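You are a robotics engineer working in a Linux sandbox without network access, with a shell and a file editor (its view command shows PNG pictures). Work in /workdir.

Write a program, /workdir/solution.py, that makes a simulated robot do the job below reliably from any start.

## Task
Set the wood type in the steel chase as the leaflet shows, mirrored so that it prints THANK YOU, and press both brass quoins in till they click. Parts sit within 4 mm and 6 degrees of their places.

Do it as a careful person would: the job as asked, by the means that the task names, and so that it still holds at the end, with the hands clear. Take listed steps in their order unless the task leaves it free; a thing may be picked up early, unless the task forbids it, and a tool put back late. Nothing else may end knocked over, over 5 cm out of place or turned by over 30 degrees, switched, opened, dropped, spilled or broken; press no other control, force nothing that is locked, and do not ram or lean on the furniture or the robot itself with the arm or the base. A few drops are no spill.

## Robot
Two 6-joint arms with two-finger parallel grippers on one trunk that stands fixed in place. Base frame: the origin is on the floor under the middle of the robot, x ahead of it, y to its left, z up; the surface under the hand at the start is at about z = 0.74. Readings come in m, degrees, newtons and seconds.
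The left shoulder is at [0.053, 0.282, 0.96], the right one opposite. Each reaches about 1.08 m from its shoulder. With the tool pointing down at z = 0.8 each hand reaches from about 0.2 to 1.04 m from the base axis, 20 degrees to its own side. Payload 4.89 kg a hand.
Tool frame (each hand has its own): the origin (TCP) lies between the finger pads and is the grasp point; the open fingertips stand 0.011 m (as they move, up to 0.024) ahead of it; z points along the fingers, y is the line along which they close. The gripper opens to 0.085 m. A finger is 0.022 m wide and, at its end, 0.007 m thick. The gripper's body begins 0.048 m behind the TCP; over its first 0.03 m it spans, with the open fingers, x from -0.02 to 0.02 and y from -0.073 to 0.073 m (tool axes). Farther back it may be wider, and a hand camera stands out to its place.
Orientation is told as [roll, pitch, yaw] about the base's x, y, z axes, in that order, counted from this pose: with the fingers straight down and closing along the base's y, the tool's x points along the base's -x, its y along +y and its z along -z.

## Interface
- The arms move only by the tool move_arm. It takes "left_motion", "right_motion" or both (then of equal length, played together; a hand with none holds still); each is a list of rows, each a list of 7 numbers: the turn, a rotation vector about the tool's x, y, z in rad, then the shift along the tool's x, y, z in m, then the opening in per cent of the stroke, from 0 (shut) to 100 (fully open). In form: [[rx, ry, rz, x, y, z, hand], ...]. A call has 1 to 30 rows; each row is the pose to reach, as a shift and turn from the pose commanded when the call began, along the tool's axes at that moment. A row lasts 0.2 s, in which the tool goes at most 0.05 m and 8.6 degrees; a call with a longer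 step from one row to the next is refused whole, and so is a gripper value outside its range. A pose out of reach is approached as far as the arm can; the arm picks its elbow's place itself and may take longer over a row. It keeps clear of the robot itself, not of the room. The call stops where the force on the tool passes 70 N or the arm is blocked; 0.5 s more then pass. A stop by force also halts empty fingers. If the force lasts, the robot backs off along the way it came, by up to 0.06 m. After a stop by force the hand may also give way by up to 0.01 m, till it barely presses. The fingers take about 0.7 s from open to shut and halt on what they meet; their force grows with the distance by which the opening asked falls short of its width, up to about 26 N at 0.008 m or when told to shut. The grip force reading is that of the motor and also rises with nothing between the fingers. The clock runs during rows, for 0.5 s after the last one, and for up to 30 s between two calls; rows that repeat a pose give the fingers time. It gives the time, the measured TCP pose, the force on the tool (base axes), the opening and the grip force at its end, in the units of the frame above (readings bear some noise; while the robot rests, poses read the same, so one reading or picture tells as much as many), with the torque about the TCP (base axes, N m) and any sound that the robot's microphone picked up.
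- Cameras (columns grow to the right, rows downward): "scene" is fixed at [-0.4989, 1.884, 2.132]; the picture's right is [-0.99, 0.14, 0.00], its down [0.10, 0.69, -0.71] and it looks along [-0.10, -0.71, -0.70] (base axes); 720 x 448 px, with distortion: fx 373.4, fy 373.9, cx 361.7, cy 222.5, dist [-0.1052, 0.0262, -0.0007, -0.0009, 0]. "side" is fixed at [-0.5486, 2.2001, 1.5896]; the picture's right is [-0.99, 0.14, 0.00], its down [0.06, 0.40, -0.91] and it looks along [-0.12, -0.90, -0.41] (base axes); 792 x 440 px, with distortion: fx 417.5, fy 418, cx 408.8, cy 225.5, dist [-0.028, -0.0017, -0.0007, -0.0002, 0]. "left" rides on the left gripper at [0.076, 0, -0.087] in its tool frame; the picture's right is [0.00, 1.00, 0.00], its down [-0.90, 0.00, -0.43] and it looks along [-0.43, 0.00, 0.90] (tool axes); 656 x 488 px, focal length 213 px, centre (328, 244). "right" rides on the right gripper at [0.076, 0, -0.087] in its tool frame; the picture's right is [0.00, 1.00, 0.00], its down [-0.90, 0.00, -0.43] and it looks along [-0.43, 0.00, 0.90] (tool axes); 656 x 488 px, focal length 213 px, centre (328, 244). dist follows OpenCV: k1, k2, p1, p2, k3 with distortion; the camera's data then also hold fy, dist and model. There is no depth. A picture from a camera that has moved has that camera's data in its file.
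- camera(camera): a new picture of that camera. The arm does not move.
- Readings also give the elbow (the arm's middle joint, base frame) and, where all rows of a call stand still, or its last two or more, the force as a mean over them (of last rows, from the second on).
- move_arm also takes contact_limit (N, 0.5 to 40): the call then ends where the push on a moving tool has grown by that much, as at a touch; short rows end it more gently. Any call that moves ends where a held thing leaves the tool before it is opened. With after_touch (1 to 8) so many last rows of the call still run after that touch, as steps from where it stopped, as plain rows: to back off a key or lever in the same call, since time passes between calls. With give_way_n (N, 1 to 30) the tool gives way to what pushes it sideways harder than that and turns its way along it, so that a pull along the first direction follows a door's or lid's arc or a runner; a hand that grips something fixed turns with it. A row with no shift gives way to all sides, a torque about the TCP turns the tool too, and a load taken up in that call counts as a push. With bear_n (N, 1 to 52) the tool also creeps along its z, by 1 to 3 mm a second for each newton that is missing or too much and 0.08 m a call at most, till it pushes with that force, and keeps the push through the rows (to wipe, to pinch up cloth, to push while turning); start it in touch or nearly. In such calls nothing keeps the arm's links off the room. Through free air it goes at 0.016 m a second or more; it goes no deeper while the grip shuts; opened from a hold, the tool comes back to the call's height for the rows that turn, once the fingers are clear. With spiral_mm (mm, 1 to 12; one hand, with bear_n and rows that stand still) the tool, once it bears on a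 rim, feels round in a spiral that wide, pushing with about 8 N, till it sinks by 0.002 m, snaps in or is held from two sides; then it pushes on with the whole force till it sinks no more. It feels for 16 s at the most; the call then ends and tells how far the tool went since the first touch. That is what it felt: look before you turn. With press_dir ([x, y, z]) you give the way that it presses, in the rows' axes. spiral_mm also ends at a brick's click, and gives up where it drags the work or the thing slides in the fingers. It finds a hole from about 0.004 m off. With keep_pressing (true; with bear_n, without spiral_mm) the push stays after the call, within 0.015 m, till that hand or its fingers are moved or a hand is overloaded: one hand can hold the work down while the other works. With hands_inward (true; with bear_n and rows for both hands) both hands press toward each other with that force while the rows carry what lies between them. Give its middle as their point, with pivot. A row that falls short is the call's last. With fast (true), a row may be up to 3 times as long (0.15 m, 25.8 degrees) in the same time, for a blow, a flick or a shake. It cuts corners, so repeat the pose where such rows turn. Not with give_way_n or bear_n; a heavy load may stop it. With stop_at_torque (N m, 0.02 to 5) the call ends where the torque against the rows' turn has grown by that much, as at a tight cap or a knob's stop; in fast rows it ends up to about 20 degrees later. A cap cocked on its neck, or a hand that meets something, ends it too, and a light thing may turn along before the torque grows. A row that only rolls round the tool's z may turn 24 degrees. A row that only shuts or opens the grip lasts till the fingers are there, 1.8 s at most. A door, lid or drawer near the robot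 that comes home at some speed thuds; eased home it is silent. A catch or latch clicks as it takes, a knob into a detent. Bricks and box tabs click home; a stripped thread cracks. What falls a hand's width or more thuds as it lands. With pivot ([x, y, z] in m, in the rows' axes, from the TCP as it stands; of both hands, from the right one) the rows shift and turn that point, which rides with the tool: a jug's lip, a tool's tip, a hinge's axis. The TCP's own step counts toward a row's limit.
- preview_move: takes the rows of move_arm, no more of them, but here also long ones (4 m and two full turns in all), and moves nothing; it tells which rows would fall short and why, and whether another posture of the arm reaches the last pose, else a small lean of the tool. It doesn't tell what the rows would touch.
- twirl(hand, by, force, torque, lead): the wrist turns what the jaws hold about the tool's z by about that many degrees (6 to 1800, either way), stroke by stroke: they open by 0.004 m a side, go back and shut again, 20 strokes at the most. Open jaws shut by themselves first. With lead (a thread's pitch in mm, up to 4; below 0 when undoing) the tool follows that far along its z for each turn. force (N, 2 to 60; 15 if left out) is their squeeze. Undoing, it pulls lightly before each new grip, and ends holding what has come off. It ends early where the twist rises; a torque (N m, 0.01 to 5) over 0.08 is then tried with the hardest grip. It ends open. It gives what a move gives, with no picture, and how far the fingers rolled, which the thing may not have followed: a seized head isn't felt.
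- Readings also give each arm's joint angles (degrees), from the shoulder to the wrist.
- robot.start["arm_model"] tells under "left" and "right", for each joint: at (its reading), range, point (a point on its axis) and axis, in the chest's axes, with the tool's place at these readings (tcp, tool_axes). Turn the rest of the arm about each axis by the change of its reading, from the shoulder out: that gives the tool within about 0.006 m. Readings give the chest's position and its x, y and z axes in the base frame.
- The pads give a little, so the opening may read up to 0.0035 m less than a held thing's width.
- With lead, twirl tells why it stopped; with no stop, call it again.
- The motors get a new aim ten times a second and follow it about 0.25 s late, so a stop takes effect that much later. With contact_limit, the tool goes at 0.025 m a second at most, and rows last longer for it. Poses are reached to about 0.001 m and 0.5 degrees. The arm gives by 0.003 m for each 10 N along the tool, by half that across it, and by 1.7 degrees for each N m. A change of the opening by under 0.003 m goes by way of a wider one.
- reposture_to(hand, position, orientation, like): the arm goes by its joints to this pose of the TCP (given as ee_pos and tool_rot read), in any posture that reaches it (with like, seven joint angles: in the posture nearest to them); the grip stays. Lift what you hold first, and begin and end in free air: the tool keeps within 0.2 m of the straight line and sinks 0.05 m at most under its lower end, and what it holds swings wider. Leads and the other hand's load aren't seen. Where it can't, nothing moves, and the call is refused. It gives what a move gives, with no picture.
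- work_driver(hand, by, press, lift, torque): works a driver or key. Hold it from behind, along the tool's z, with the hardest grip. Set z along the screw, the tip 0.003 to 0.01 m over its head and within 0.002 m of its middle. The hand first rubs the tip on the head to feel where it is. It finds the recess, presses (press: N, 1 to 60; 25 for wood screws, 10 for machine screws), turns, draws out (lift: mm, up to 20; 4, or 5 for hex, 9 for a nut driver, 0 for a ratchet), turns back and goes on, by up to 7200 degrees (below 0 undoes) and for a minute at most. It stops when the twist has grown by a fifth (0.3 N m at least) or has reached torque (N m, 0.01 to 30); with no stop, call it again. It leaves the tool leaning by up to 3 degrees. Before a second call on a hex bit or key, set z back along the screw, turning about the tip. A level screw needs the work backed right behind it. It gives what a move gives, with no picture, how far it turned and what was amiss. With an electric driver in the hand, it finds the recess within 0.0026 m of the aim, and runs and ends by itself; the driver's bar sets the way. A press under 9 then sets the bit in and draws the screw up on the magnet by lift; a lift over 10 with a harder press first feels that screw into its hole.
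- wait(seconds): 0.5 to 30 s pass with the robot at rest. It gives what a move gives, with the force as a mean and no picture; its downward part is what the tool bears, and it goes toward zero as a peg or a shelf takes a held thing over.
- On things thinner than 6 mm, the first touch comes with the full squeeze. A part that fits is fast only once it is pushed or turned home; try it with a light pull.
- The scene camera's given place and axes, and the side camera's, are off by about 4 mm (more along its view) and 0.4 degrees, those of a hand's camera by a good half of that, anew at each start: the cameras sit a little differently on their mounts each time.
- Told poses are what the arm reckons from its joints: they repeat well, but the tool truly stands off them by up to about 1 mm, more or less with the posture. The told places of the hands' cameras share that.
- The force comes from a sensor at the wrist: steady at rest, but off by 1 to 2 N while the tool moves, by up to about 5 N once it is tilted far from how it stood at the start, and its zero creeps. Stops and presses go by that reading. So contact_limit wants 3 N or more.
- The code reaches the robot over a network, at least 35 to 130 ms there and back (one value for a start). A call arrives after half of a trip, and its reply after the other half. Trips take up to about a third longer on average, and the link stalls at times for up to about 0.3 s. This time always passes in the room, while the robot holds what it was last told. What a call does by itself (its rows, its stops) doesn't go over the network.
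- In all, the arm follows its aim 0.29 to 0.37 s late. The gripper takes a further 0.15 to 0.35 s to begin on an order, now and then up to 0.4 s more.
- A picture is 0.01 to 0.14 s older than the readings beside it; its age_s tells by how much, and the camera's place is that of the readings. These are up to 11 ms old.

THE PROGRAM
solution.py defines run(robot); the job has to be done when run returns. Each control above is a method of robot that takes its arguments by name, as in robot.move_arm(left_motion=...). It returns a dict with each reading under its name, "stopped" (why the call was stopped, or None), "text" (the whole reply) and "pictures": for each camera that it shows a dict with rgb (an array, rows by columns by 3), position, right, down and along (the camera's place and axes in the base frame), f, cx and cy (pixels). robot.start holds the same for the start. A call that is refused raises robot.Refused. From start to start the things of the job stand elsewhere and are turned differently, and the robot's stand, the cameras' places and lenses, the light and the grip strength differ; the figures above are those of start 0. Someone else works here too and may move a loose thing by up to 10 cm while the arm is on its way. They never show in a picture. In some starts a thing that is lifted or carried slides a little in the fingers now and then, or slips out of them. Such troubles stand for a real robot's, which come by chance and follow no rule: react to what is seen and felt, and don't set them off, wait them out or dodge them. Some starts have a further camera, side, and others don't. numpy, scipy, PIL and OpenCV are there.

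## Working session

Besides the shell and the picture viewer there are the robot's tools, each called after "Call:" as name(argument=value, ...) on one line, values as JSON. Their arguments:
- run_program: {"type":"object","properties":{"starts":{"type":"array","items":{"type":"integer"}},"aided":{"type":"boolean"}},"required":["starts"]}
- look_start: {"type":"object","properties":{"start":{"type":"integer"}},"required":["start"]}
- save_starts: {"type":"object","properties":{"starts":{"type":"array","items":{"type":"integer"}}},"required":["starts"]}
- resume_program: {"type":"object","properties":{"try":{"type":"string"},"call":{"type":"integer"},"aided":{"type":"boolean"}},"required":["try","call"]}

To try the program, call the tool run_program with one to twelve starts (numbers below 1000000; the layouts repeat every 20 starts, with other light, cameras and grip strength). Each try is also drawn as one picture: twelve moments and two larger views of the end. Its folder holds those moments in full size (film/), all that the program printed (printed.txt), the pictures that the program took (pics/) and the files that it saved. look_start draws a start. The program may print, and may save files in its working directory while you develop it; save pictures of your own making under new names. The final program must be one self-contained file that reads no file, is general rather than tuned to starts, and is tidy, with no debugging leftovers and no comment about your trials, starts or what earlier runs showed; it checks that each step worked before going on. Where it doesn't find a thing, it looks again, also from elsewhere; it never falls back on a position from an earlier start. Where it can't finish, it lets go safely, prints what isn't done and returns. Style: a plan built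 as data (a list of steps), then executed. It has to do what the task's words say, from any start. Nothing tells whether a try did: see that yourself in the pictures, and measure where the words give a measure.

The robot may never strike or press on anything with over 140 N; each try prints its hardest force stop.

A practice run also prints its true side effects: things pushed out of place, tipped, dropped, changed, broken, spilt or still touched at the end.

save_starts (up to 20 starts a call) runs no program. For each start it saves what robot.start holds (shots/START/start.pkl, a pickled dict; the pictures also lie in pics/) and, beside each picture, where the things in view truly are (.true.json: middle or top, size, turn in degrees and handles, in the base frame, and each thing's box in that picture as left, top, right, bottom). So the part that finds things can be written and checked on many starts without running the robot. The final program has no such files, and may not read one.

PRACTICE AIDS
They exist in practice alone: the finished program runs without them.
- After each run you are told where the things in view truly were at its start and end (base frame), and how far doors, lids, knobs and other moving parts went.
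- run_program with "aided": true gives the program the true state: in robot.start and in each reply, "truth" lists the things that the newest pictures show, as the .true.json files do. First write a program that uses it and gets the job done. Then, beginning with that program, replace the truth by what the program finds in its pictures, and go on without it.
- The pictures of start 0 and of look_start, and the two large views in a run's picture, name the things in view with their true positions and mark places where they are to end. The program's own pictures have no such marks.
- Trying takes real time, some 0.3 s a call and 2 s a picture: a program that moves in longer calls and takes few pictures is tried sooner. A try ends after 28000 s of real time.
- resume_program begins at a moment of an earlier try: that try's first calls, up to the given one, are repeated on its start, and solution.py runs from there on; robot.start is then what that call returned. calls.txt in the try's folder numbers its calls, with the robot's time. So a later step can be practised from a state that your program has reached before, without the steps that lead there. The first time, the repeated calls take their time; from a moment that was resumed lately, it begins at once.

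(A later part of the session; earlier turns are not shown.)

```bash
cd /workdir && cat src/40_view.py src/50_find.py
```

```text
# ---------------------------------------------------------------- pictures

class View:
    """A hand camera's picture, with the place from which it was taken."""

    def __init__(self, picture, arm):
        self.arm = arm
        self.rgb = np.asarray(picture["rgb"], np.float32)
        self.focal, self.centre = picture["f"], np.array([picture["cx"], picture["cy"]])
        axes = np.column_stack([picture["right"], picture["down"], picture["along"]])
        self.told = pose(picture["position"], Rotation.from_matrix(axes).as_matrix())
        self.mismatch = (arm.tool @ CAMERA_IN_TOOL - self.told)[:3, 3]
        hand = [(frame, half + 1.5 * MM) for frame, half in finger_boxes(arm.opening) + [PALM]]
        self.gripper = placed(self.camera_on(inverse(CAMERA_IN_TOOL)), hand)

    def camera_on(self, mount):
        return shifted(self.told, self.arm.camera_shift) @ mount

    @property
    def camera(self):
        return self.camera_on(self.arm.mount)

    @property
    def eye(self):
        return self.camera[:3, 3]

    def project(self, points, camera=None):
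        """Pixels of the points; those behind the camera land far outside the picture."""
        camera = self.camera if camera is None else camera
        local = (points - camera[:3, 3]) @ camera[:3, :3]
        pixels = self.centre + self.focal * local[..., :2] / np.maximum(local[..., 2:], 1e-3)
        return np.where(local[..., 2:] > 0.01, pixels, -1e4)

    def covers(self, pixels, margin=4):
        limit = np.array([self.rgb.shape[1], 0.8 * self.rgb.shape[0]]) - margin
        return ((pixels > margin) & (pixels < limit)).all(-1)

    def on_level(self, pixel, z):
        ray = self.camera[:3, :3] @ np.r_[(pixel - self.centre) / self.focal, 1]
        return self.eye + ray * (z - self.eye[2]) / ray[2]

    def scale_at(self, point):
        """Pixels to a metre."""
        return self.focal / max((point - self.eye) @ self.camera[:3, 2], 0.02)

    def stencil(self, boxes):
        """Mask of the pixels that the boxes cover."""
        mask = np.zeros(self.rgb.shape[:2], np.uint8)
        for frame, half in boxes:
            pixels = self.project(apply(frame, CORNERS * half))
            if np.abs(pixels).max() < 9000:
                cv2.fillConvexPoly(mask, cv2.convexHull(np.round(pixels).astype(np.int32)), 1)
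        return mask

    @cached_property
    def root(self):
        return np.sqrt(self.rgb + 4)

    @cached_property
    def tints(self):
        """Log ratios red to green and green to blue."""
        logs = np.log(cv2.GaussianBlur(self.rgb, (0, 0), 0.7) + 8)
        return logs[..., :2] - logs[..., 1:]

    @property
    def colour(self):
        """The tints, counted from the grey of the steel."""
        return self.tints - self.arm.grey.astype(np.float32)

    @cached_property
    def woodiness(self):
        """High on bare wood, low on black or red ink, in shade and in glare alike."""
        return self.rgb[..., 1] - 0.5 * self.rgb[..., 2]

    @cached_property
    def solidity(self):
        """1 on wood and brass, -1 on table, board and steel, 0 where ink or glare leaves it open."""
        span = 9 * MM * self.focal / max(self.eye[2] - TABLE_Z, 0.1)
        warm = np.clip((self.colour.sum(2) - 0.14) / 0.06, -1, 1)
        glare = np.clip((self.rgb.max(2) - 240) / 12, -1, 0)
        sure = cv2.morphologyEx(np.maximum(warm, glare), cv2.MORPH_CLOSE, disc(span))
        return np.maximum(sure, np.minimum(cv2.morphologyEx(sure, cv2.MORPH_CLOSE, disc(1.6 * span)), 0))


# ---------------------------------------------------------------- fitting shapes to pictures

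Seen = namedtuple("Seen", "index points pixels normals slopes")


def visible_edges(thing, view, screens, outline=False):
    """The edge points that show in a view, with their outward normals in the picture.

    slopes tells by how many pixels a point moves along its normal when shifted by a metre.
    """
    edges, axes, camera = thing.shape.edges, thing.frame[:3, :3], view.camera
    points = apply(thing.frame, edges.points * thing.stretch)
    local = (points - camera[:3, 3]) @ camera[:3, :3]
    rays = local / np.maximum(local[:, 2:], 1e-3)
    to_camera = axes.T @ camera[:3, :3]
    facing = np.einsum("nfk,nk->nf", edges.normals @ to_camera, local) < 0
    planes = np.cross(rays, edges.tangents @ to_camera)
    planes /= np.maximum(np.linalg.norm(planes[:, :2], axis=1, keepdims=True), 1e-9)
    slopes = planes * view.focal / np.maximum(local[:, 2:], 1e-3)
    spans = np.einsum("nfk,nk->nf", edges.spans @ to_camera, slopes)
    inward = np.where(facing[:, 0], spans[:, 0], spans[:, 1])
    signs = np.where(inward > 0, -1.0, 1.0)[:, None]
    pixels = view.centre + view.focal * rays[:, :2]
    keep = facing.any(1) & view.covers(pixels) & (local[:, 2] > 0.03)
    if outline:
        keep &= (facing[:, 0] != facing[:, 1]) & (edges.kinds != GLYPH_EDGE)
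    else:
        keep &= ~(facing & (np.abs(spans) > 0.5) & (np.abs(spans) < 2)).any(1)
        keep &= (edges.kinds != GLYPH_EDGE) | (facing[:, 0] & ~(facing[:, 1] & (np.abs(spans[:, 1]) > 0.5)))
    index = np.flatnonzero(keep)
    index = index[~screens.hide(points[index], camera[:3, 3])]
    return Seen(index, points[index], pixels[index], (planes[:, :2] * signs)[index],
                (slopes * signs)[index] @ camera[:3, :3].T)


def profiles(image, seen, offsets):
    """The picture across each edge point, averaged over a short stretch of the edge."""
    across = seen.pixels[:, None] + offsets[None, :, None] * seen.normals[:, None]
    along = (seen.normals[:, ::-1] * (1, -1))[:, None]
    return sum(sample(image, across + k * along) for k in (-1, 0, 1)) / 3


def find_edges(thing, view, seen, reach):
    """Offset (px) and strength (0 to 1) of the picture's edge next to each point."""
    offsets = np.arange(-reach - 1.25, reach + 1.3, 0.5)
    colours, wood = profiles(view.root, seen, offsets), profiles(view.woodiness, seen, offsets)
    steps = np.linalg.norm(colours[:, 3:] - colours[:, :-3], axis=2)
    rising = wood[:, 3:] > wood[:, :-3]
    kinds = thing.shape.edges.kinds[seen.index][:, None]
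    steps *= np.where(kinds == GLYPH_EDGE, rising, np.where((kinds == FACE_EDGE) & rising, 0.3, 1))
    offsets = (offsets[3:] + offsets[:-3]) / 2
    peaks = (steps[:, 1:-1] >= steps[:, :-2]) & (steps[:, 1:-1] > steps[:, 2:])
    merit = peaks * np.sqrt(steps[:, 1:-1]) * np.exp(-0.5 * (offsets[1:-1] / reach) ** 2)
    rows, best = np.arange(len(steps)), merit.argmax(1) + 1
    before, peak, after = (steps[rows, best + k] for k in (-1, 0, 1))
    fine = np.clip(0.25 * (before - after) / np.minimum(before - 2 * peak + after, -1e-6), -0.25, 0.25)
    return offsets[best] + fine, np.clip((peak - 0.2) / 1.0, 0, 1) * (merit.max(1) > 0)


def find_outline(evidence, seen, reach):
    """Offset (px) and strength of the place where the evidence turns from thing to ground."""
    offsets = np.arange(-np.ceil(reach) - 3, np.ceil(reach) + 4)
    total = np.cumsum(profiles(evidence, seen, offsets), axis=1)
    offsets = offsets + 0.5
    rows, best = np.arange(len(total)), (total - 1.5 * (offsets / reach) ** 2)[:, 3:-3].argmax(1) + 3
    inside, outside = total[rows, best] - total[rows, best - 3], total[rows, best] - total[rows, best + 3]
    return offsets[best], np.clip((inside + outside) / 6, 0, 1)


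def leeway(shift, rotation, stretch=1e-4):
    """How far a fit may stray from its start: shifts in mm, turns in degrees, stretch as a ratio."""
    return np.r_[np.ones(3) * shift * MM, np.ones(3) * rotation * DEG, np.ones(3) * stretch]


def fit(thing, views, others, sigmas, reaches=(3, 2, 1.5), axes=np.eye(3), evidence=None, held=False):
    """Moves a thing until its edges lie on those in the views, and scores the match from 0 to 1.

    others are boxes that may hide it. sigmas hold along the given axes. With evidence, a map
    for each view, only the outline is fitted, and reaches are in mm instead of pixels.
    """
    start, thing = thing, thing.at(thing.frame)
    screens = [Solids(others + ([] if held else view.gripper)) for view in views]
    weigh = np.eye(9)
    weigh[:3, :3] = weigh[3:6, 3:6] = axes.T
    weigh /= sigmas[:, None]
    for reach in reaches:
        rows, offsets, strengths, widths = [], [], [], []
        for k, view in enumerate(views):
            seen = visible_edges(thing, view, screens[k], evidence is not None)
            if len(seen.index) < 6:
                continue
            if evidence is None:
                width, (offset, strength) = reach, find_edges(thing, view, seen, reach)
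            else:
                width = max(2.0, reach * MM * view.scale_at(thing.place))
                offset, strength = find_outline(evidence[k], seen, width)
            stretches = (seen.slopes @ thing.frame[:3, :3]) * thing.shape.edges.points[seen.index]
            rows.append(np.hstack([seen.slopes, np.cross(seen.points - thing.place, seen.slopes), stretches]))
            offsets.append(offset)
            strengths.append(strength)
            widths.append(np.full(len(offset), width))
        if not rows:
            thing.score = 0.0
            return thing
        rows, offsets, strengths, widths = (np.concatenate(a) for a in (rows, offsets, strengths, widths))
        strayed = weigh @ np.r_[thing.place - start.place, turn_vector(thing.frame @ inverse(start.frame)),
                                thing.stretch - start.stretch]
        step = np.zeros(9)
        for tolerance in (1.0, 0.5, 0.3):
            weights = strengths / (1 + ((offsets - rows @ step) / (tolerance * widths)) ** 2)
            step = np.linalg.solve(rows.T @ (rows * weights[:, None]) + weigh.T @ weigh,
                                   rows.T @ (weights * offsets) - weigh.T @ strayed)
        thing.frame = pose(thing.place + step[:3], turn(step[3:6]) @ thing.frame[:3, :3])
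        thing.stretch = np.clip(thing.stretch + step[6:], 0.5, 1.5)
    slack = 0.7 if evidence is None else 1.5
    thing.score = float(np.mean(strengths * np.exp(-0.5 * ((offsets - rows @ step) / slack) ** 2)))
    return thing


# ---------------------------------------------------------------- chase, board and camera calibration

def steel_tints(view, frame):
    return sample(view.tints, view.project(apply(frame, rectangle(78, 50) @ np.eye(2, 3) * MM))[None])[0]


def lies_on_blue(view, frame):
    """Whether the board shows round a chase at this pose; round those printed on the leaflet it does not."""
    ring = view.project(apply(frame, [row[0] for row in rim_points(rectangle(100, 72), -15, 0, 25 * MM)]))
    blue = sample(view.tints, ring[None])[0].sum(1) < np.percentile(steel_tints(view, frame).sum(1), 30) - 0.11
    return np.mean(blue & view.covers(ring)) > 0.35


def fit_chase(frames, view, contents=()):
    """The best fit of the chase from several starts, or None if none is good. contents are boxes that stand in it."""
    fits = [fit(Thing(CHASE, frame), [view], placed(frame, contents), leeway(6, (0.5, 0.5, 3)), (5, 3, 2, 1.5, 1.5))
            for frame in frames]
    fits = [chase for chase in fits if chase.score > 0.55 and abs(chase.place[2] - CHASE_Z) < 20 * MM]
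    return max(fits, key=lambda chase: chase.score, default=None)


def find_chase(view, contents=()):
    """The chase as one view shows it, found from its red mark, or None."""
    red = view.tints[..., 0] - view.tints[..., 1]
    count, _, stats, centres = cv2.connectedComponentsWithStats((red > np.median(red) + 0.22).astype(np.uint8))
    contrast = cv2.morphologyEx(view.root.sum(2), cv2.MORPH_GRADIENT, disc(3))
    contrast = cv2.GaussianBlur(np.minimum(contrast, 4), (0, 0), 1.2)

    def merit(frame):
        pixels = view.project(apply(frame, CHASE.edges.points[::2]))
        return (sample(contrast, pixels[None])[0] * view.covers(pixels)).mean()

    guesses = []
    for k in range(1, count):
        mark = view.on_level(centres[k], CHASE_Z)
        area = stats[k, cv2.CC_STAT_AREA] / (view.scale_at(mark) * MM) ** 2
        if 25 < area < 400 and norm(mark - view.eye) < 0.7 and view.covers(centres[k]):
            frames = [pose(view.eye + (mark - view.eye) / size, turn(yaw * DEG * Z)) @ pose(-CHASE_MARK)
                      for yaw in range(0, 360, 2) for size in (0.96, 1, 1.04)]
            guesses += [frame for frame in sorted(frames, key=merit)[-3:] if lies_on_blue(view, frame)]
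    return fit_chase(guesses, view, contents)


def calibrate(arm, views, chase, doubt):
    """Sets the mount and the grey of an arm's camera from its views of the chase; gives the chase anew.

    doubt is how far the chase's height may be from CHASE_Z.
    """
    sightings = []
    for view in views:
        found = fit_chase([shifted(chase.frame, 6 * MM * way) for way in (0, X, -X, Y, -Y)], view)
        if found is not None:
            seen = visible_edges(found, view, Solids(view.gripper))
            offsets, strengths = find_edges(found, view, seen, 1.5)
            sightings.append((view, seen, seen.pixels + offsets[:, None] * seen.normals, strengths))
    if len(sightings) < 5:
        raise Setback("too few pictures show the chase")

    def unpack(x):
        return pose(x[:3], turn(x[3:6])), pose(chase.place + x[6:9], turn((heading(chase.frame) + x[9]) * Z))

    def misfit(x):
        mount, frame = unpack(x)
        parts = [x[:6] / leeway(4, 0.3)[:6], np.full(100, (frame[2, 3] - CHASE_Z) / doubt / 10)]
        for view, seen, pixels, strengths in sightings:
            expected = view.project(apply(frame, CHASE.edges.points[seen.index]), view.camera_on(mount))
            parts.append(strengths * ((expected - pixels) * seen.normals).sum(1))
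        return np.concatenate(parts)

    rough = least_squares(misfit, np.zeros(10), x_scale=MM, loss="soft_l1")
    best = least_squares(misfit, rough.x, x_scale=MM, loss="cauchy", f_scale=0.7)
    if np.median(np.abs(best.fun)) > 0.6:
        raise Setback("the pictures of the chase do not agree")
    arm.mount, frame = unpack(best.x)
    arm.grey = np.median([steel_tints(view, frame) for view, *_ in sightings], axis=(0, 1))
    return Thing(CHASE, frame, score=1.0)


def find_board(views, chase):
    """The board, found as the blue rectangle round the chase."""
    grid = level_grid(chase.place[:2], (0.8, 1.0), 2 * MM, BOARD_Z)
    votes = np.zeros(grid.shape[:2])
    for view in views:
        pixels = view.project(grid)
        open_view = view.covers(pixels) & (sample(view.stencil(view.gripper), pixels) == 0)
        votes += open_view * np.where(sample(view.colour.sum(2), pixels) < -0.11, 1.5, -1)
    blue = cv2.morphologyEx((votes > 0).astype(np.uint8), cv2.MORPH_OPEN, disc(9))
    count, labels, stats, _ = cv2.connectedComponentsWithStats(blue)
    if count < 2:
        return None
    points = grid[labels == 1 + stats[1:, cv2.CC_STAT_AREA].argmax()][:, :2].astype(np.float32)
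    corners = np.c_[cv2.boxPoints(cv2.minAreaRect(points)), np.full(4, BOARD_Z)]
    depth = min(corners[1] - corners[0], corners[2] - corners[1], key=norm)
    back = unit(depth) * np.sign(depth[0])
    middle = corners.mean(0) + (0.15 - norm(depth) / 2) * back
    guess = Thing(BOARD, pose(middle, np.column_stack([np.cross(back, Z), back, Z])))
    board = fit(guess, views, [], leeway((10, 10, 0.1), (0.01, 0.01, 2)), (5, 3, 2, 1.5))
    return board if board.score > 0.2 else None


# ---------------------------------------------------------------- finding and reading the parts

BRASS_TINT = 0.5


def decor(board, chase):
    """Boxes round what is fixed and yet has the colour of a part: rail, board edges, leaflet, red mark."""
    edges = [box((-301, 301), (-151, -149), (-9, 0)), *(box((x - 1, x + 1), (-150, 150), (-9, 0)) for x in (-300, 300))]
    return placed(board.frame, edges + [BOARD.boxes[1], LEAFLET]) + placed(chase.frame, [box((-9, 9), (42, 57), (0, 1))])


def evidence_of(view, known):
    """A map: 1 where something unknown shows, -1 on bare ground, 0 behind known boxes."""
    hidden = cv2.dilate(view.stencil(known + view.gripper), disc(3))
    return view.solidity * (hidden == 0)


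def fullness(views, known, grid):
    """How surely each point of the grid lies inside something unknown, up to 1."""
    total, count = np.zeros((2,) + grid.shape[:2])
    for view in views:
        pixels = view.project(grid)
        votes = sample(evidence_of(view, known), pixels) * view.covers(pixels)
        votes *= np.minimum(1, (0.28 / np.linalg.norm(grid - view.eye, axis=2)) ** 4)
        total += np.where(votes < 0, 2 * votes, votes)
        count += np.abs(votes)
    return np.maximum(total / (count + 0.3), -0.5).astype(np.float32)


def best_views(views, point, count):
    """The nearest views that show the point well inside the picture and clear of the fingers."""
    corners = point + 12 * MM * CORNERS
    usable = [view for view in views if view.covers(view.project(corners)).all()
              and Solids(view.gripper).hide(corners, view.eye).sum() < 3]
    return sorted(usable, key=lambda view: norm(view.eye - point))[:count]


def correlation(a, b, weights):
    a, b = (v - np.average(v, weights=weights) for v in (a, b))
    return float((weights * a) @ b / np.sqrt(((weights * a) @ a) * ((weights * b) @ b) + 1e-9))


def legibility(thing, views, others):
    """How well a block's face agrees with its glyph, up to 1; None if no view shows that face."""
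    shape, marks, weights = thing.shape, [], []
    ink = shape.inked(shape.face)
    for view in views:
        ray = unit(apply(inverse(thing.frame), view.eye) - shape.half[2] * Z)
        if ray[2] < 0.4:
            continue
        walls = np.maximum(*(shape.inked(shape.face + k * RELIEF * MM * ray / ray[2]) for k in (0.5, 1)))
        points = apply(thing.frame, shape.face + (ink > 0.5)[..., None] * RELIEF * MM * Z)
        pixels = view.project(points)
        shown = ~Solids(others + view.gripper).hide(points.reshape(-1, 3), view.eye) & view.covers(pixels).ravel()
        if shown.mean() > 0.7:
            plain = np.where(ink > 0.5, 1, 1.05 - walls).ravel() * shown
            wood = sample(view.woodiness, pixels).ravel()
            marks.append(correlation(np.minimum(wood, np.percentile(wood, 80)), -ink.ravel(), plain))
            weights.append((ray[2] / norm(view.eye - thing.place)) ** 2)
    return float(np.average(marks, weights=weights)) if marks else None


def yellowness(thing, views):
    """The green to blue tint of a thing where glare washes it out least."""
    points = apply(thing.frame, CORNERS * thing.half * 0.5)
    return np.percentile([sample(view.colour, view.project(points)[None])[..., 1] for view in views], 70)


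def glyph_guesses(block, views):
    """Blocks of type that the faces of an unread block suggest."""
    guesses = []
    patch = level_grid((0, 0), (38 * MM, 38 * MM), MM, 0)
    for attitude in CUBE_TURNS:
        frame = block.frame @ pose(axes=attitude)
        height = np.abs(attitude[:, 2]) @ block.half
        facing = [(unit(view.eye - block.place) @ frame[:3, 2], view) for view in views]
        facing = sorted((pair for pair in facing if pair[0] > 0.45), key=lambda pair: -pair[0])[:3]
        if not facing:
            continue
        pictures = [sample(view.woodiness, view.project(apply(frame, patch + (height + 2 * MM) * Z)))
                    for _, view in facing]
        for shape in TYPE.values():
            template = -shape.inked(shape.face)
            maps = [cv2.matchTemplate(picture, template, cv2.TM_CCOEFF_NORMED) for picture in pictures]
            peaks = [np.subtract(np.unravel_index(m.argmax(), m.shape), (np.array(m.shape) - 1) / 2) for m in maps]
            middle = np.r_[np.median(peaks, axis=0) * MM, height - shape.half[2]]
            guesses.append(Thing(shape, frame @ pose(middle), score=np.mean([m.max() for m in maps])))
    return guesses


def refit(thing, views, others, reaches=(3, 2, 1.5, 1.5), sigmas=None):
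    """Fits a thing anew; for type, the score also tells how well the glyph reads."""
    if sigmas is None:
        sigmas = leeway(4, 8, 0.1) if thing.shape is BLANK else leeway(4, 8)
    thing = fit(thing, views, others, sigmas, reaches)
    if thing.shape.glyph:
        mark = legibility(thing, views, others)
        thing.score = thing.score if mark is None else (thing.score + mark) / 2
    return thing


def levelled(thing, views, others):
    """A thing that lies all but flat, fitted again as lying flat on what is under it."""
    upward = thing.frame[2, :3]
    axis = np.abs(upward).argmax()
    if norm(np.delete(upward * thing.half, axis), 1) > 1.5 * MM:
        return thing
    flat = thing.at(pose(thing.place, turn(turn_onto(thing.frame[:3, axis] * np.sign(upward[axis]), Z))
                         @ thing.frame[:3, :3]))
    gaps = np.array([TABLE_Z, BOARD_Z, FLOOR_Z]) - flat.corners[:, 2].min()
    gap = gaps[np.abs(gaps).argmin()]
    resting = abs(gap) < 2 * MM and thing.shape is not BLANK
    flat = flat.at(shifted(flat.frame, resting * gap * Z))
    flat = fit(flat, views, others, leeway((2, 2, 0.1 if resting else 2), (0.01, 0.01, 3)), (1.5, 1.5))
    return thing.at(flat.frame)


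def distinct(things, symmetries):
    """The things without those that repeat an earlier one's shape and attitude."""
    kept = []
    for thing in things:
        if not any(other.shape is thing.shape and np.trace(other.frame[:3, :3].T @ thing.frame[:3, :3] @ s) > 2.97
                   for other in kept for s in symmetries[:None if thing.shape.either_way else 1]):
            kept.append(thing)
    return kept


def ranked(things):
    return sorted(things, key=lambda thing: -thing.score)


def recognise(spot, views, others, known):
    """The type, quoin or unread block at a spot. It is sure if no other reading comes near."""
    evidence = [evidence_of(view, known) for view in views]
    tilts = [0 * X] + [22 * DEG * way for way in (X, Y, -X, -Y)]
    starts = [pose(spot, turn(tilt) @ turn(yaw * DEG * Z)) for tilt in tilts for yaw in (0, 30, 60)]
    outlines = [fit(Thing(BLANK, start), views, others, leeway(8, 20, 0.15), (8, 6, 4, 3), evidence=evidence)
                for start in starts]
    blocks = distinct(ranked(refit(block, views, others) for block in ranked(outlines)[:6]), CUBE_TURNS)[:3]
    if yellowness(blocks[0], views) > BRASS_TINT:
        guesses = [Thing(QUOIN, block.frame).turned(attitude) for block in blocks for attitude in CUBE_TURNS
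                   if np.abs(attitude[:, 1]) @ block.half > block.half.max() - 2 * MM]
        guesses = distinct(guesses, HALF_TURNS)
    else:
        guesses = ranked(guess for block in blocks for guess in glyph_guesses(block, views))
        guesses = distinct([guess for guess in guesses[:30] if guess.score > 0.45], HALF_TURNS)[:7]
    parts = distinct(ranked(refit(guess, views, others) for guess in guesses), HALF_TURNS)
    if not parts or not matches(parts[0]) or parts[0].score < blocks[0].score - 0.15:
        return levelled(blocks[0], views, others)
    rivals = [part for part in parts[1:] if part.score > parts[0].score - 0.08]
    parts[0].sure = not rivals
    best = levelled(parts[0], views, others)
    if not best.shape.either_way and any(rival.shape is best.shape for rival in rivals):
        best = max((best.turned(axes) for axes in HALF_TURNS), key=lambda part: sharpness(part, views, others))
    return best


def sharpness(thing, views, others):
    """The match of the edges, fitted view by view. It is fine enough to tell an H from one upside down."""
    return sum(fit(thing, [view], others, leeway((1, 1, 0.1), (0.1, 0.1, 1))).score for view in views)


def matches(thing, slack=0.0):
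    """Whether a fit is good enough to be believed."""
    return thing.score + slack > (0.64 if thing.shape.glyph else 0.6 if thing.shape is BAR else 0.48)


def faces_up(thing):
    return thing.frame[2, 2] > 0.7


def find_bar(views, others, known, grid):
    """The spacing bar, found as a long streak, or None."""
    full, cell = fullness(views, known, grid), norm(grid[1, 0] - grid[0, 0])
    stencil = level_grid((0, 0), (160 * MM, 160 * MM), cell, 0)
    guesses = []
    for yaw in np.arange(0, 180, 3) * DEG:
        kernel = (np.abs(stencil @ turn(yaw * Z))[..., :2] < (75 * MM, 8 * MM)).all(2).astype(np.float32)
        streak = cv2.filter2D(full, -1, kernel / kernel.sum(), borderType=cv2.BORDER_CONSTANT)
        guesses.append(Thing(BAR, pose(grid.reshape(-1, 3)[streak.argmax()], turn(yaw * Z)), score=streak.max()))
    guess = max(guesses, key=lambda guess: guess.score)
    if guess.score < 0.45:
        return None
    views = best_views(views, guess.place, 8)
    evidence = [evidence_of(view, known) for view in views]
    bars = [fit(guess.turned(turn(roll * DEG * X)), views, others, leeway(10, 15), (10, 7, 5, 3),
                evidence=evidence) for roll in (0, 25, -25, 90)]
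    bar = ranked(refit(bar, views, others) for bar in bars)[0]
    bar.sure = True
    return levelled(bar, views, others) if matches(bar) else None


def is_gone(thing, views, known):
    """Whether the views show bare ground where a thing was."""
    core = apply(thing.frame, CORNERS * thing.half * 0.5)[None]
    return fullness(best_views(views, thing.place, 3), known, core).mean() < -0.1
```

```bash
cd /workdir && cat src/60_grips.py src/70_bench.py
```

```text
# ---------------------------------------------------------------- grips and slots

Grip = namedtuple("Grip", "thing tool width opening")
Slot = namedtuple("Slot", "shape row x")

SETTING_DEPTH = 6.5 * MM
FINGER_GAPS = (6 * MM, 3 * MM)
ROW_Y, TYPE_GAP = 26.6 * MM, 0.25 * MM
FAR, NEAR = 1, -1


def grip_on(thing, closing, approach, tips, gap):
    """A grip, given in the thing's axes: the closing line, the way of the fingers and the place of their tips."""
    width = 2 * np.abs(closing) @ thing.boxes[0][1]
    tool = pose(tips - fingertip(width) * approach, np.column_stack([np.cross(closing, approach), closing, approach]))
    return Grip(thing, tool, width, width + 2 * gap)


def grip_skin(grip):
    return hand_skin(round(grip.opening / MM), round(grip.width / MM))


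def lean_of(tool):
    return np.arccos(np.clip(-tool[2, 2], -1, 1))


def setting_grips(thing):
    """Grips with which a part can go straight into the chase.

    Type is held near its top, since the fingers must stop above the bar, and a little toward
    the open end of its row, so that they miss its neighbour.
    """
    if thing.shape is BLANK:
        return []
    if thing.shape is BAR:
        twins = [thing, thing.turned(turn(np.pi * X))]
        tips = [(x * MM, 0, z * MM) for x in (0, 20, -20, 40, -40) for z in (-4, 1)]
    else:
        twins = [thing.turned(axes) for axes in HALF_TURNS[:2 if thing.shape.either_way else 1]]
        tips = [(min(0, thing.half[0] - FINGER_HALF_WIDTH - 2.5 * MM), 0, thing.half[2] - SETTING_DEPTH)]
    grips = [grip_on(twin, closing, -Z, np.array(tip), gap)
             for tip in tips for gap in FINGER_GAPS for closing in (Y, -Y) for twin in twins]
    return [grip for grip in grips if lean_of(grip.thing.frame @ grip.tool) < 42 * DEG]


def moving_grips(thing):
    """Grips for moving a part or tipping it over, the surest first."""
    grips, middle = [], thing.shape.boxes[0][0][:3, 3]
    for aside, reach, gap, slant in itertools.product((0, 7, -7), (3, -3), FINGER_GAPS, (0, 35, -35)):
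        for axes in CUBE_TURNS:
            across, closing, approach = (axes @ turn(slant * DEG * Y)).T
            if np.abs(closing) @ thing.half < 20 * MM:
                tips = middle + (aside * across + reach * approach) * MM
                grips.append(grip_on(thing, closing, approach, tips, gap))
    return [grip for grip in grips if lean_of(thing.frame @ grip.tool) < 62 * DEG]


def can_stand(grip, up):
    """Whether a grip can set its thing down with this direction of the thing pointing up."""
    foot = (grip.thing.at(np.eye(4)).corners @ up).min()
    return -grip.tool[:3, 2] @ up > np.cos(58 * DEG) and (apply(grip.tool, grip_skin(grip)) @ up).min() > foot + MM


def uprightness(thing, up):
    """How good an attitude is. An unread block is best turned so that other faces show."""
    if thing.shape is BLANK:
        return -abs(up @ thing.frame[2, :3])
    return abs(up[2]) if thing.shape is BAR else up[2] - 0.1 * abs(up[1])


def onward_grips(thing):
    """Grips that take a resting part a step nearer to the chase."""
    better = [up for up in FACES if uprightness(thing, up) > uprightness(thing, thing.frame[2, :3]) + 0.5]
    return setting_grips(thing)[:4] or [grip for grip in moving_grips(thing) if any(can_stand(grip, up) for up in better)]


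def row_of_slots(row, names):
    """Slots from the right-hand wall on, as the robot sees it, which mirrors the line for printing."""
    slots, edge = [], POCKET_X * MM
    for shape in (TYPE[name] for name in names):
        slots.append(Slot(shape, row, edge - TYPE_GAP - shape.half[0]))
        edge -= TYPE_GAP + 2 * shape.half[0]
    return slots


def quoin_slot(row):
    return Slot(QUOIN, row, -POCKET_X * MM + QUOIN.half[0] + 0.7 * MM)


def seat_of(slot):
    """Where a slot's part ends, in the chase's frame."""
    return pose((slot.x, slot.row * ROW_Y, slot.shape.half[2] - POCKET_DEPTH))


def is_seated(part, slot):
    """Whether a part, given in the chase's frame, stands in its slot. A quoin may stand proud till it is pressed."""
    offset = np.abs(part.place - seat_of(slot)[:3, 3])
    limits = np.array([5 if slot.shape.glyph else 3, 2, 6 if slot.shape is QUOIN else 1.8]) * MM
    return (offset < limits).all() and norm(turn_vector(part.frame)) < (9 if slot.shape is QUOIN else 5) * DEG


# ---------------------------------------------------------------- the bench: what is known, looking and moving

HEADROOM = CHASE_Z + 21 * MM
HOVER = 45 * MM


class Bench:
    """What the robot knows of the bench, and how it looks round and moves there."""

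    def __init__(self, robot):
        self.arms = [Arm(robot, "left"), Arm(robot, "right")]
        self.chase = self.board = None
        self.loose = []
        self.form = {}
        self.out = set(self.arms)
        self.shunned = []
        self.surveys = 0

    # -- the room

    @property
    def middle(self):
        return np.array([0.55, 0, CHASE_Z]) if self.chase is None else self.chase.place

    def parts(self, without=None):
        """The boxes of all loose and set parts."""
        set_parts = [part.at(self.chase.frame @ part.frame) for part in self.form.values() if part is not without]
        return boxes_of([thing for thing in self.loose if thing is not without] + set_parts)

    def screens(self, without=None):
        """The boxes that may hide a part."""
        return self.parts(without) + self.chase.boxes + self.board.boxes

    def known(self, without=None):
        """The boxes that account for wood and brass in a picture."""
        return self.parts(without) + decor(self.board, self.chase)

    def obstacles(self, without=None):
        if self.board is None:
            return []
        return self.screens(without) + placed(self.board.frame, [TABLE, LEAFLET, SIDE_WALL])

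    def arms_for(self, place):
        """The arms that may work at a place, the nearer one first."""
        side = place[1] - self.middle[1]
        return sorted((arm for arm in self.arms if arm.sign * side > -0.12), key=lambda arm: -arm.sign * side)

    def fits(self, arm, tool, points, obstacles, margin):
        """Whether the arm reaches a pose with the hand's points and its own joints clear of the obstacles."""
        if any(other is arm and norm(bad[:3, 3] - tool[:3, 3]) < radius and angle_between(bad, tool) < 15 * DEG
               for other, bad, radius in self.shunned):
            return False
        near = Solids(boxes_near(obstacles, tool[:3, 3], 0.22))
        if near.distance(apply(tool, points)).min() < margin:
            return False
        joints = arm.solve(tool)
        return joints is not None and Solids(obstacles).distance(arm.forward(joints)[1][2:]).min() > 80 * MM

    # -- moving

    def travel(self, arm, target, opening=None, held=None, onward=()):
        """Takes a hand to a pose by the lowest clear way, with the other arm parked."""
        for other in self.out - {arm}:
            self.park(other)
        self.out.add(arm)
        self.cross(arm, target, opening, held, onward)

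    def park(self, arm):
        self.cross(arm, pose((0.45, self.middle[1] + 0.38 * arm.sign, 1.05), tool_axes()), FULL_OPENING)
        self.out.discard(arm)

    def cross(self, arm, target, opening=None, held=None, onward=()):
        """onward are poses that the hand must be able to take next."""
        joints = arm.solve(target)
        if joints is not None:
            way = self.lowest_way(arm, target, joints, opening, held)
            if arm.can_follow(way + list(onward)):
                if not arm.follow(way, opening):
                    raise Setback(f"the {arm.side} hand was stopped on its way: {arm.stopped}")
                if norm(arm.tool[:3, 3] - target[:3, 3]) < 5 * MM and angle_between(arm.tool, target) < 3 * DEG:
                    return
        self.shunned.append((arm, target, 50 * MM))
        raise OutOfReach(f"the {arm.side} hand cannot reach {target[:3, 3].round(3)}")

    def lowest_way(self, arm, target, joints, opening, held):
        widths = sorted((round(arm.opening / MM), round((opening or arm.opening) / MM)))
        points = np.vstack([hand_skin(*widths[::-1])] + ([skin(held.boxes, 10 * MM)] if held else []))
        tall = Solids([(frame, half) for frame, half in self.obstacles()
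                       if apply(frame, CORNERS * half)[:, 2].max() > CHASE_Z + 14 * MM])
        for height in (0, 0.825, 0.85, 0.88, 0.92, 0.98):
            up, across, down = arm.way_to(target, joints, height)
            clouds = (apply(tool, points) for tool in ([arm.tool] + up)[-1:] + across)
            if all(cloud[:, 2].min() > HEADROOM - MM and tall.distance(cloud).min() > 6 * MM for cloud in clouds):
                break
        return up + across + down or [target]

    # -- looking

    def view(self, arm, point, distance, yaw=0.0, pitch=0.0, row=145):
        """A picture of a point, from farther off if need be; None if the hand cannot get there."""
        for extra in (0, 0.03, 0.06):
            tool = aimed_at(point, distance + extra, yaw, pitch, row)
            if self.fits(arm, tool, hand_skin(85, 85), self.obstacles(), 12 * MM):
                with suppress(OutOfReach):
                    self.travel(arm, tool, FULL_OPENING)
                    return arm.look()
        return None

    def views(self, arm, aims):
        return [view for view in (self.view(arm, *aim) for aim in aims) if view]

    def close_ups(self, place, yaw, distance):
        """Pictures of a place from above and aslant from four sides."""
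        yaws = sorted((yaw + k * np.pi / 2 + np.pi) % (2 * np.pi) - np.pi for k in range(4))
        aims = [(place, distance, np.clip(yaw, -150 * DEG, 150 * DEG), -20 * DEG, 235) for yaw in yaws]
        aims.insert(2, (place, distance - 0.01, yaws[1]))
        return self.views(self.arms_for(place)[0], aims)

    def get_bearings(self):
        """Finds the chase, calibrates both hands on it and finds the board."""
        self.chase = self.board = None
        self.find_the_chase()
        views = []
        for arm in self.arms:
            aims = [(self.middle + (x, arm.sign * y, 0), distance, -arm.sign * yaw * DEG, pitch * DEG)
                    for x, y, distance, yaw, pitch in CALIBRATION_AIMS]
            own = self.views(arm, aims)
            arm.camera_shift = sum((view.mismatch / len(own) for view in own), np.zeros(3))
            self.chase = calibrate(arm, own, self.chase, 20 * MM)
            self.feel_the_floor(arm)
            self.chase = calibrate(arm, own, self.chase, 0.3 * MM)
            views += own
            self.board = find_board(views, self.chase)
        if self.board is None:
            raise Setback("the work board is not to be seen")

    def find_the_chase(self):
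        """Looks for the chase from high up, from one place after another."""
        for x, y, yaw in SEARCH_AIMS:
            point = self.middle + (x, y, 0)
            view = self.view(self.arms_for(point)[0], point, 0.28, yaw * DEG)
            chase = view and find_chase(view, boxes_of(self.form.values()))
            if chase:
                self.chase = chase.at(pose((*chase.place[:2], CHASE_Z), turn(heading(chase.frame) * Z)))
                return
        raise Setback("the chase is not to be seen")

    def feel_the_floor(self, arm):
        """Touches the empty chase's floor with shut fingers, which tells the arm's true height."""
        over = pose((*self.middle[:2], FLOOR_Z + fingertip(0)), tool_axes())
        self.travel(arm, backed_off(over, HOVER), 0.0)
        arm.press(over, 10)
        error = over[2, 3] - arm.tool[2, 3]
        print('DBG floor', arm.side, error, arm.text)
        if abs(error) < 4 * MM:
            arm.lift += error
            arm.camera_shift += error * Z
            arm.tool = shifted(arm.tool, error * Z)
        arm.line(backed_off(over, HOVER))

    def survey(self):
        """Looks over the whole bench, each time from other places, and lists the loose parts anew."""
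        turn_of, self.surveys = self.surveys % 3, self.surveys + 1
        xs, ys = SURVEY_AIMS[turn_of]
        views = []
        for arm in sorted(self.arms, key=lambda arm: arm not in self.out):
            aims = [(self.middle + (x, arm.sign * y, 0), 0.22, -arm.sign * 25 * DEG * turn_of)
                    for k, y in enumerate(ys) for x in xs[::1 if k % 2 else -1]]
            views += self.views(arm, aims)
        self.loose = []
        self.scan(views, self.middle - 0.05 * X, (0.54, 1.04))

    def scan(self, views, centre, size, levels=(FLOOR_Z + 2 * MM,)):
        """Forgets the loose things that the views show to be gone, and lists and gives those they show anew."""
        self.loose = [thing for thing in self.loose if not is_gone(thing, views, self.known(thing))]
        grids = np.array([level_grid(centre[:2], size, 2 * MM, z) for z in levels])
        in_front = apply(inverse(self.board.frame), grids)[..., 1] < 140 * MM
        before = len(self.loose)
        if BAR not in [thing.shape for thing in self.loose + list(self.form.values())]:
            self.loose += filter(None, [find_bar(views, self.screens(), self.known(), grids[len(grids) // 3])])
        full = np.array([fullness(views, self.known(), grid) for grid in grids])
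        full = gaussian_filter(full * in_front, (1, 2.5, 2.5))
        spots = grids[full > 0.5][np.argsort(-full[full > 0.5])]
        explained = self.parts()
        for _ in range(40):
            spots = spots[Solids(explained).distance(spots) > 7 * MM]
            if not len(spots):
                break
            explained = [(pose(spots[0]), np.full(3, 5 * MM))]
            seen = best_views(views, spots[0], 6)
            pinned = len(seen) > 1 or len(levels) == 1
            if pinned and fullness(views, self.known(), spots[:1, None] + 3 * MM * CORNERS).mean() > 0.3:
                self.loose.append(self.identify(spots[0], seen))
                explained += self.loose[-1].boxes
                print('DBG found', describe(self.loose[-1]), spots[0])
        return self.loose[before:]

    def identify(self, spot, views):
        thing = recognise(spot, views, self.screens(), self.known()) if len(views) > 1 else Thing(BLANK, pose(spot))
        thing.sure &= len(views) > 2 and thing.shape is not QUOIN and faces_up(thing)
        return thing

    def examine(self, thing):
        """Looks closely at a doubtful thing from all sides, and lists it anew. It may lie on other things."""
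        level = np.abs(thing.frame[2, :3]).argmin()
        distance, span = (0.22, 0.36) if thing.shape is BAR else (0.16, 0.22)
        views = self.close_ups(thing.place, np.arctan2(thing.frame[1, level], thing.frame[0, level]), distance)
        self.loose.remove(thing)
        for found in self.scan(views, thing.place, (span, span), TABLE_Z + np.arange(6, 57, 5) * MM):
            found.sure |= norm((found.place - thing.place)[:2]) < 25 * MM

    def see_chase(self, views, held=()):
        """Fits the chase anew, since it lies loose on the board."""
        chase = fit(self.chase, views, self.parts() + list(held), leeway((3, 3, 0.2), (0.01, 0.01, 2)), (4, 3, 2, 1.5))
        print('DBG chase', describe(chase))
        if chase.score < 0.4:
            raise Setback("the chase is not where it was")
        self.chase = chase

    def form_views(self, yaws=(-90, 0, 90)):
        arm = next(iter(self.out), self.arms[0])
        return self.views(arm, [(self.middle, 0.19, yaw * DEG, -8 * DEG, 190) for yaw in yaws])

    def stands(self, slot, views):
        """Whether a set part shows in its slot; if so, its place is brought up to date."""
        part = self.form[slot]
        views = best_views(views, apply(self.chase.frame, part.place), 6)
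        if not views or (slot.shape is BAR and len(self.form) > 1):
            return True
        others, reaches = self.screens(part), (4, 3, 2, 1.5)
        flat = pose((*part.place[:2], seat_of(slot)[2, 3]), turn(heading(part.frame) * Z))
        sigmas = leeway((3, 3, 3 if slot.shape is QUOIN else 0.2), (0.2, 0.2, 2))
        for aside in (0, -3.5, 3.5):
            level = refit(part.at(self.chase.frame @ shifted(flat, aside * MM * X)), views, others, reaches, sigmas)
            free = refit(level, views, others, reaches)
            fits = [found.at(inverse(self.chase.frame) @ found.frame) for found in (level, free)]
            print('DBG form', slot.shape.name, ((fits[0].place - seat_of(slot)[:3, 3]) / MM).round(1), round(level.score, 2), round(free.score, 2), end='; ')
            for found in fits[free.score > level.score + 0.15:]:
                if matches(found) and is_seated(found, slot):
                    part.frame = found.frame
                    return True
        return False

    def check_form(self, views):
        """Makes sure that all set parts stand in their slots; any that does not counts as loose again."""
        self.see_chase(views)
        doubtful = [slot for slot in self.form if not self.stands(slot, views)]
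        print()
        if doubtful:
            views = views + self.form_views((-135, -45, 45, 135))
            self.see_chase(views)
            strays = [slot for slot in doubtful if not self.stands(slot, views)]
            print('DBG doubtful', [s.shape.name for s in doubtful], [s.shape.name for s in strays])
            if strays:
                self.form = {slot: part for slot, part in self.form.items() if slot not in strays}
                self.scan(views, self.middle, (0.2, 0.26))
                raise Setback(f"the {strays[0].shape.name} does not stand in its slot")


SEARCH_AIMS = [(0, 0, 0), (0, 0, 40), (0, 0.15, 0), (0, -0.15, 0), (-0.12, 0, -40), (0, 0.3, 0), (0, -0.3, 0)]
CALIBRATION_AIMS = [(0.13, 0.1, 0.22, 0, 0), (0, 0.15, 0.22, 0, 0), (-0.15, 0.1, 0.22, 0, 0), (0, 0, 0.2, 0, -20),
                    (0, 0, 0.14, 0, 0), (0, 0, 0.2, 0, 25), (0, -0.1, 0.2, 0, 0), (0, 0, 0.2, 80, 20),
                    (0, 0, 0.2, -80, 20)]
SURVEY_AIMS = [((-0.15, -0.01, 0.13), (0.1, 0.3)), ((-0.23, -0.08, 0.08), (0.03, 0.2, 0.38)),
               ((-0.18, 0, 0.16), (0.05, 0.22, 0.4))]
```

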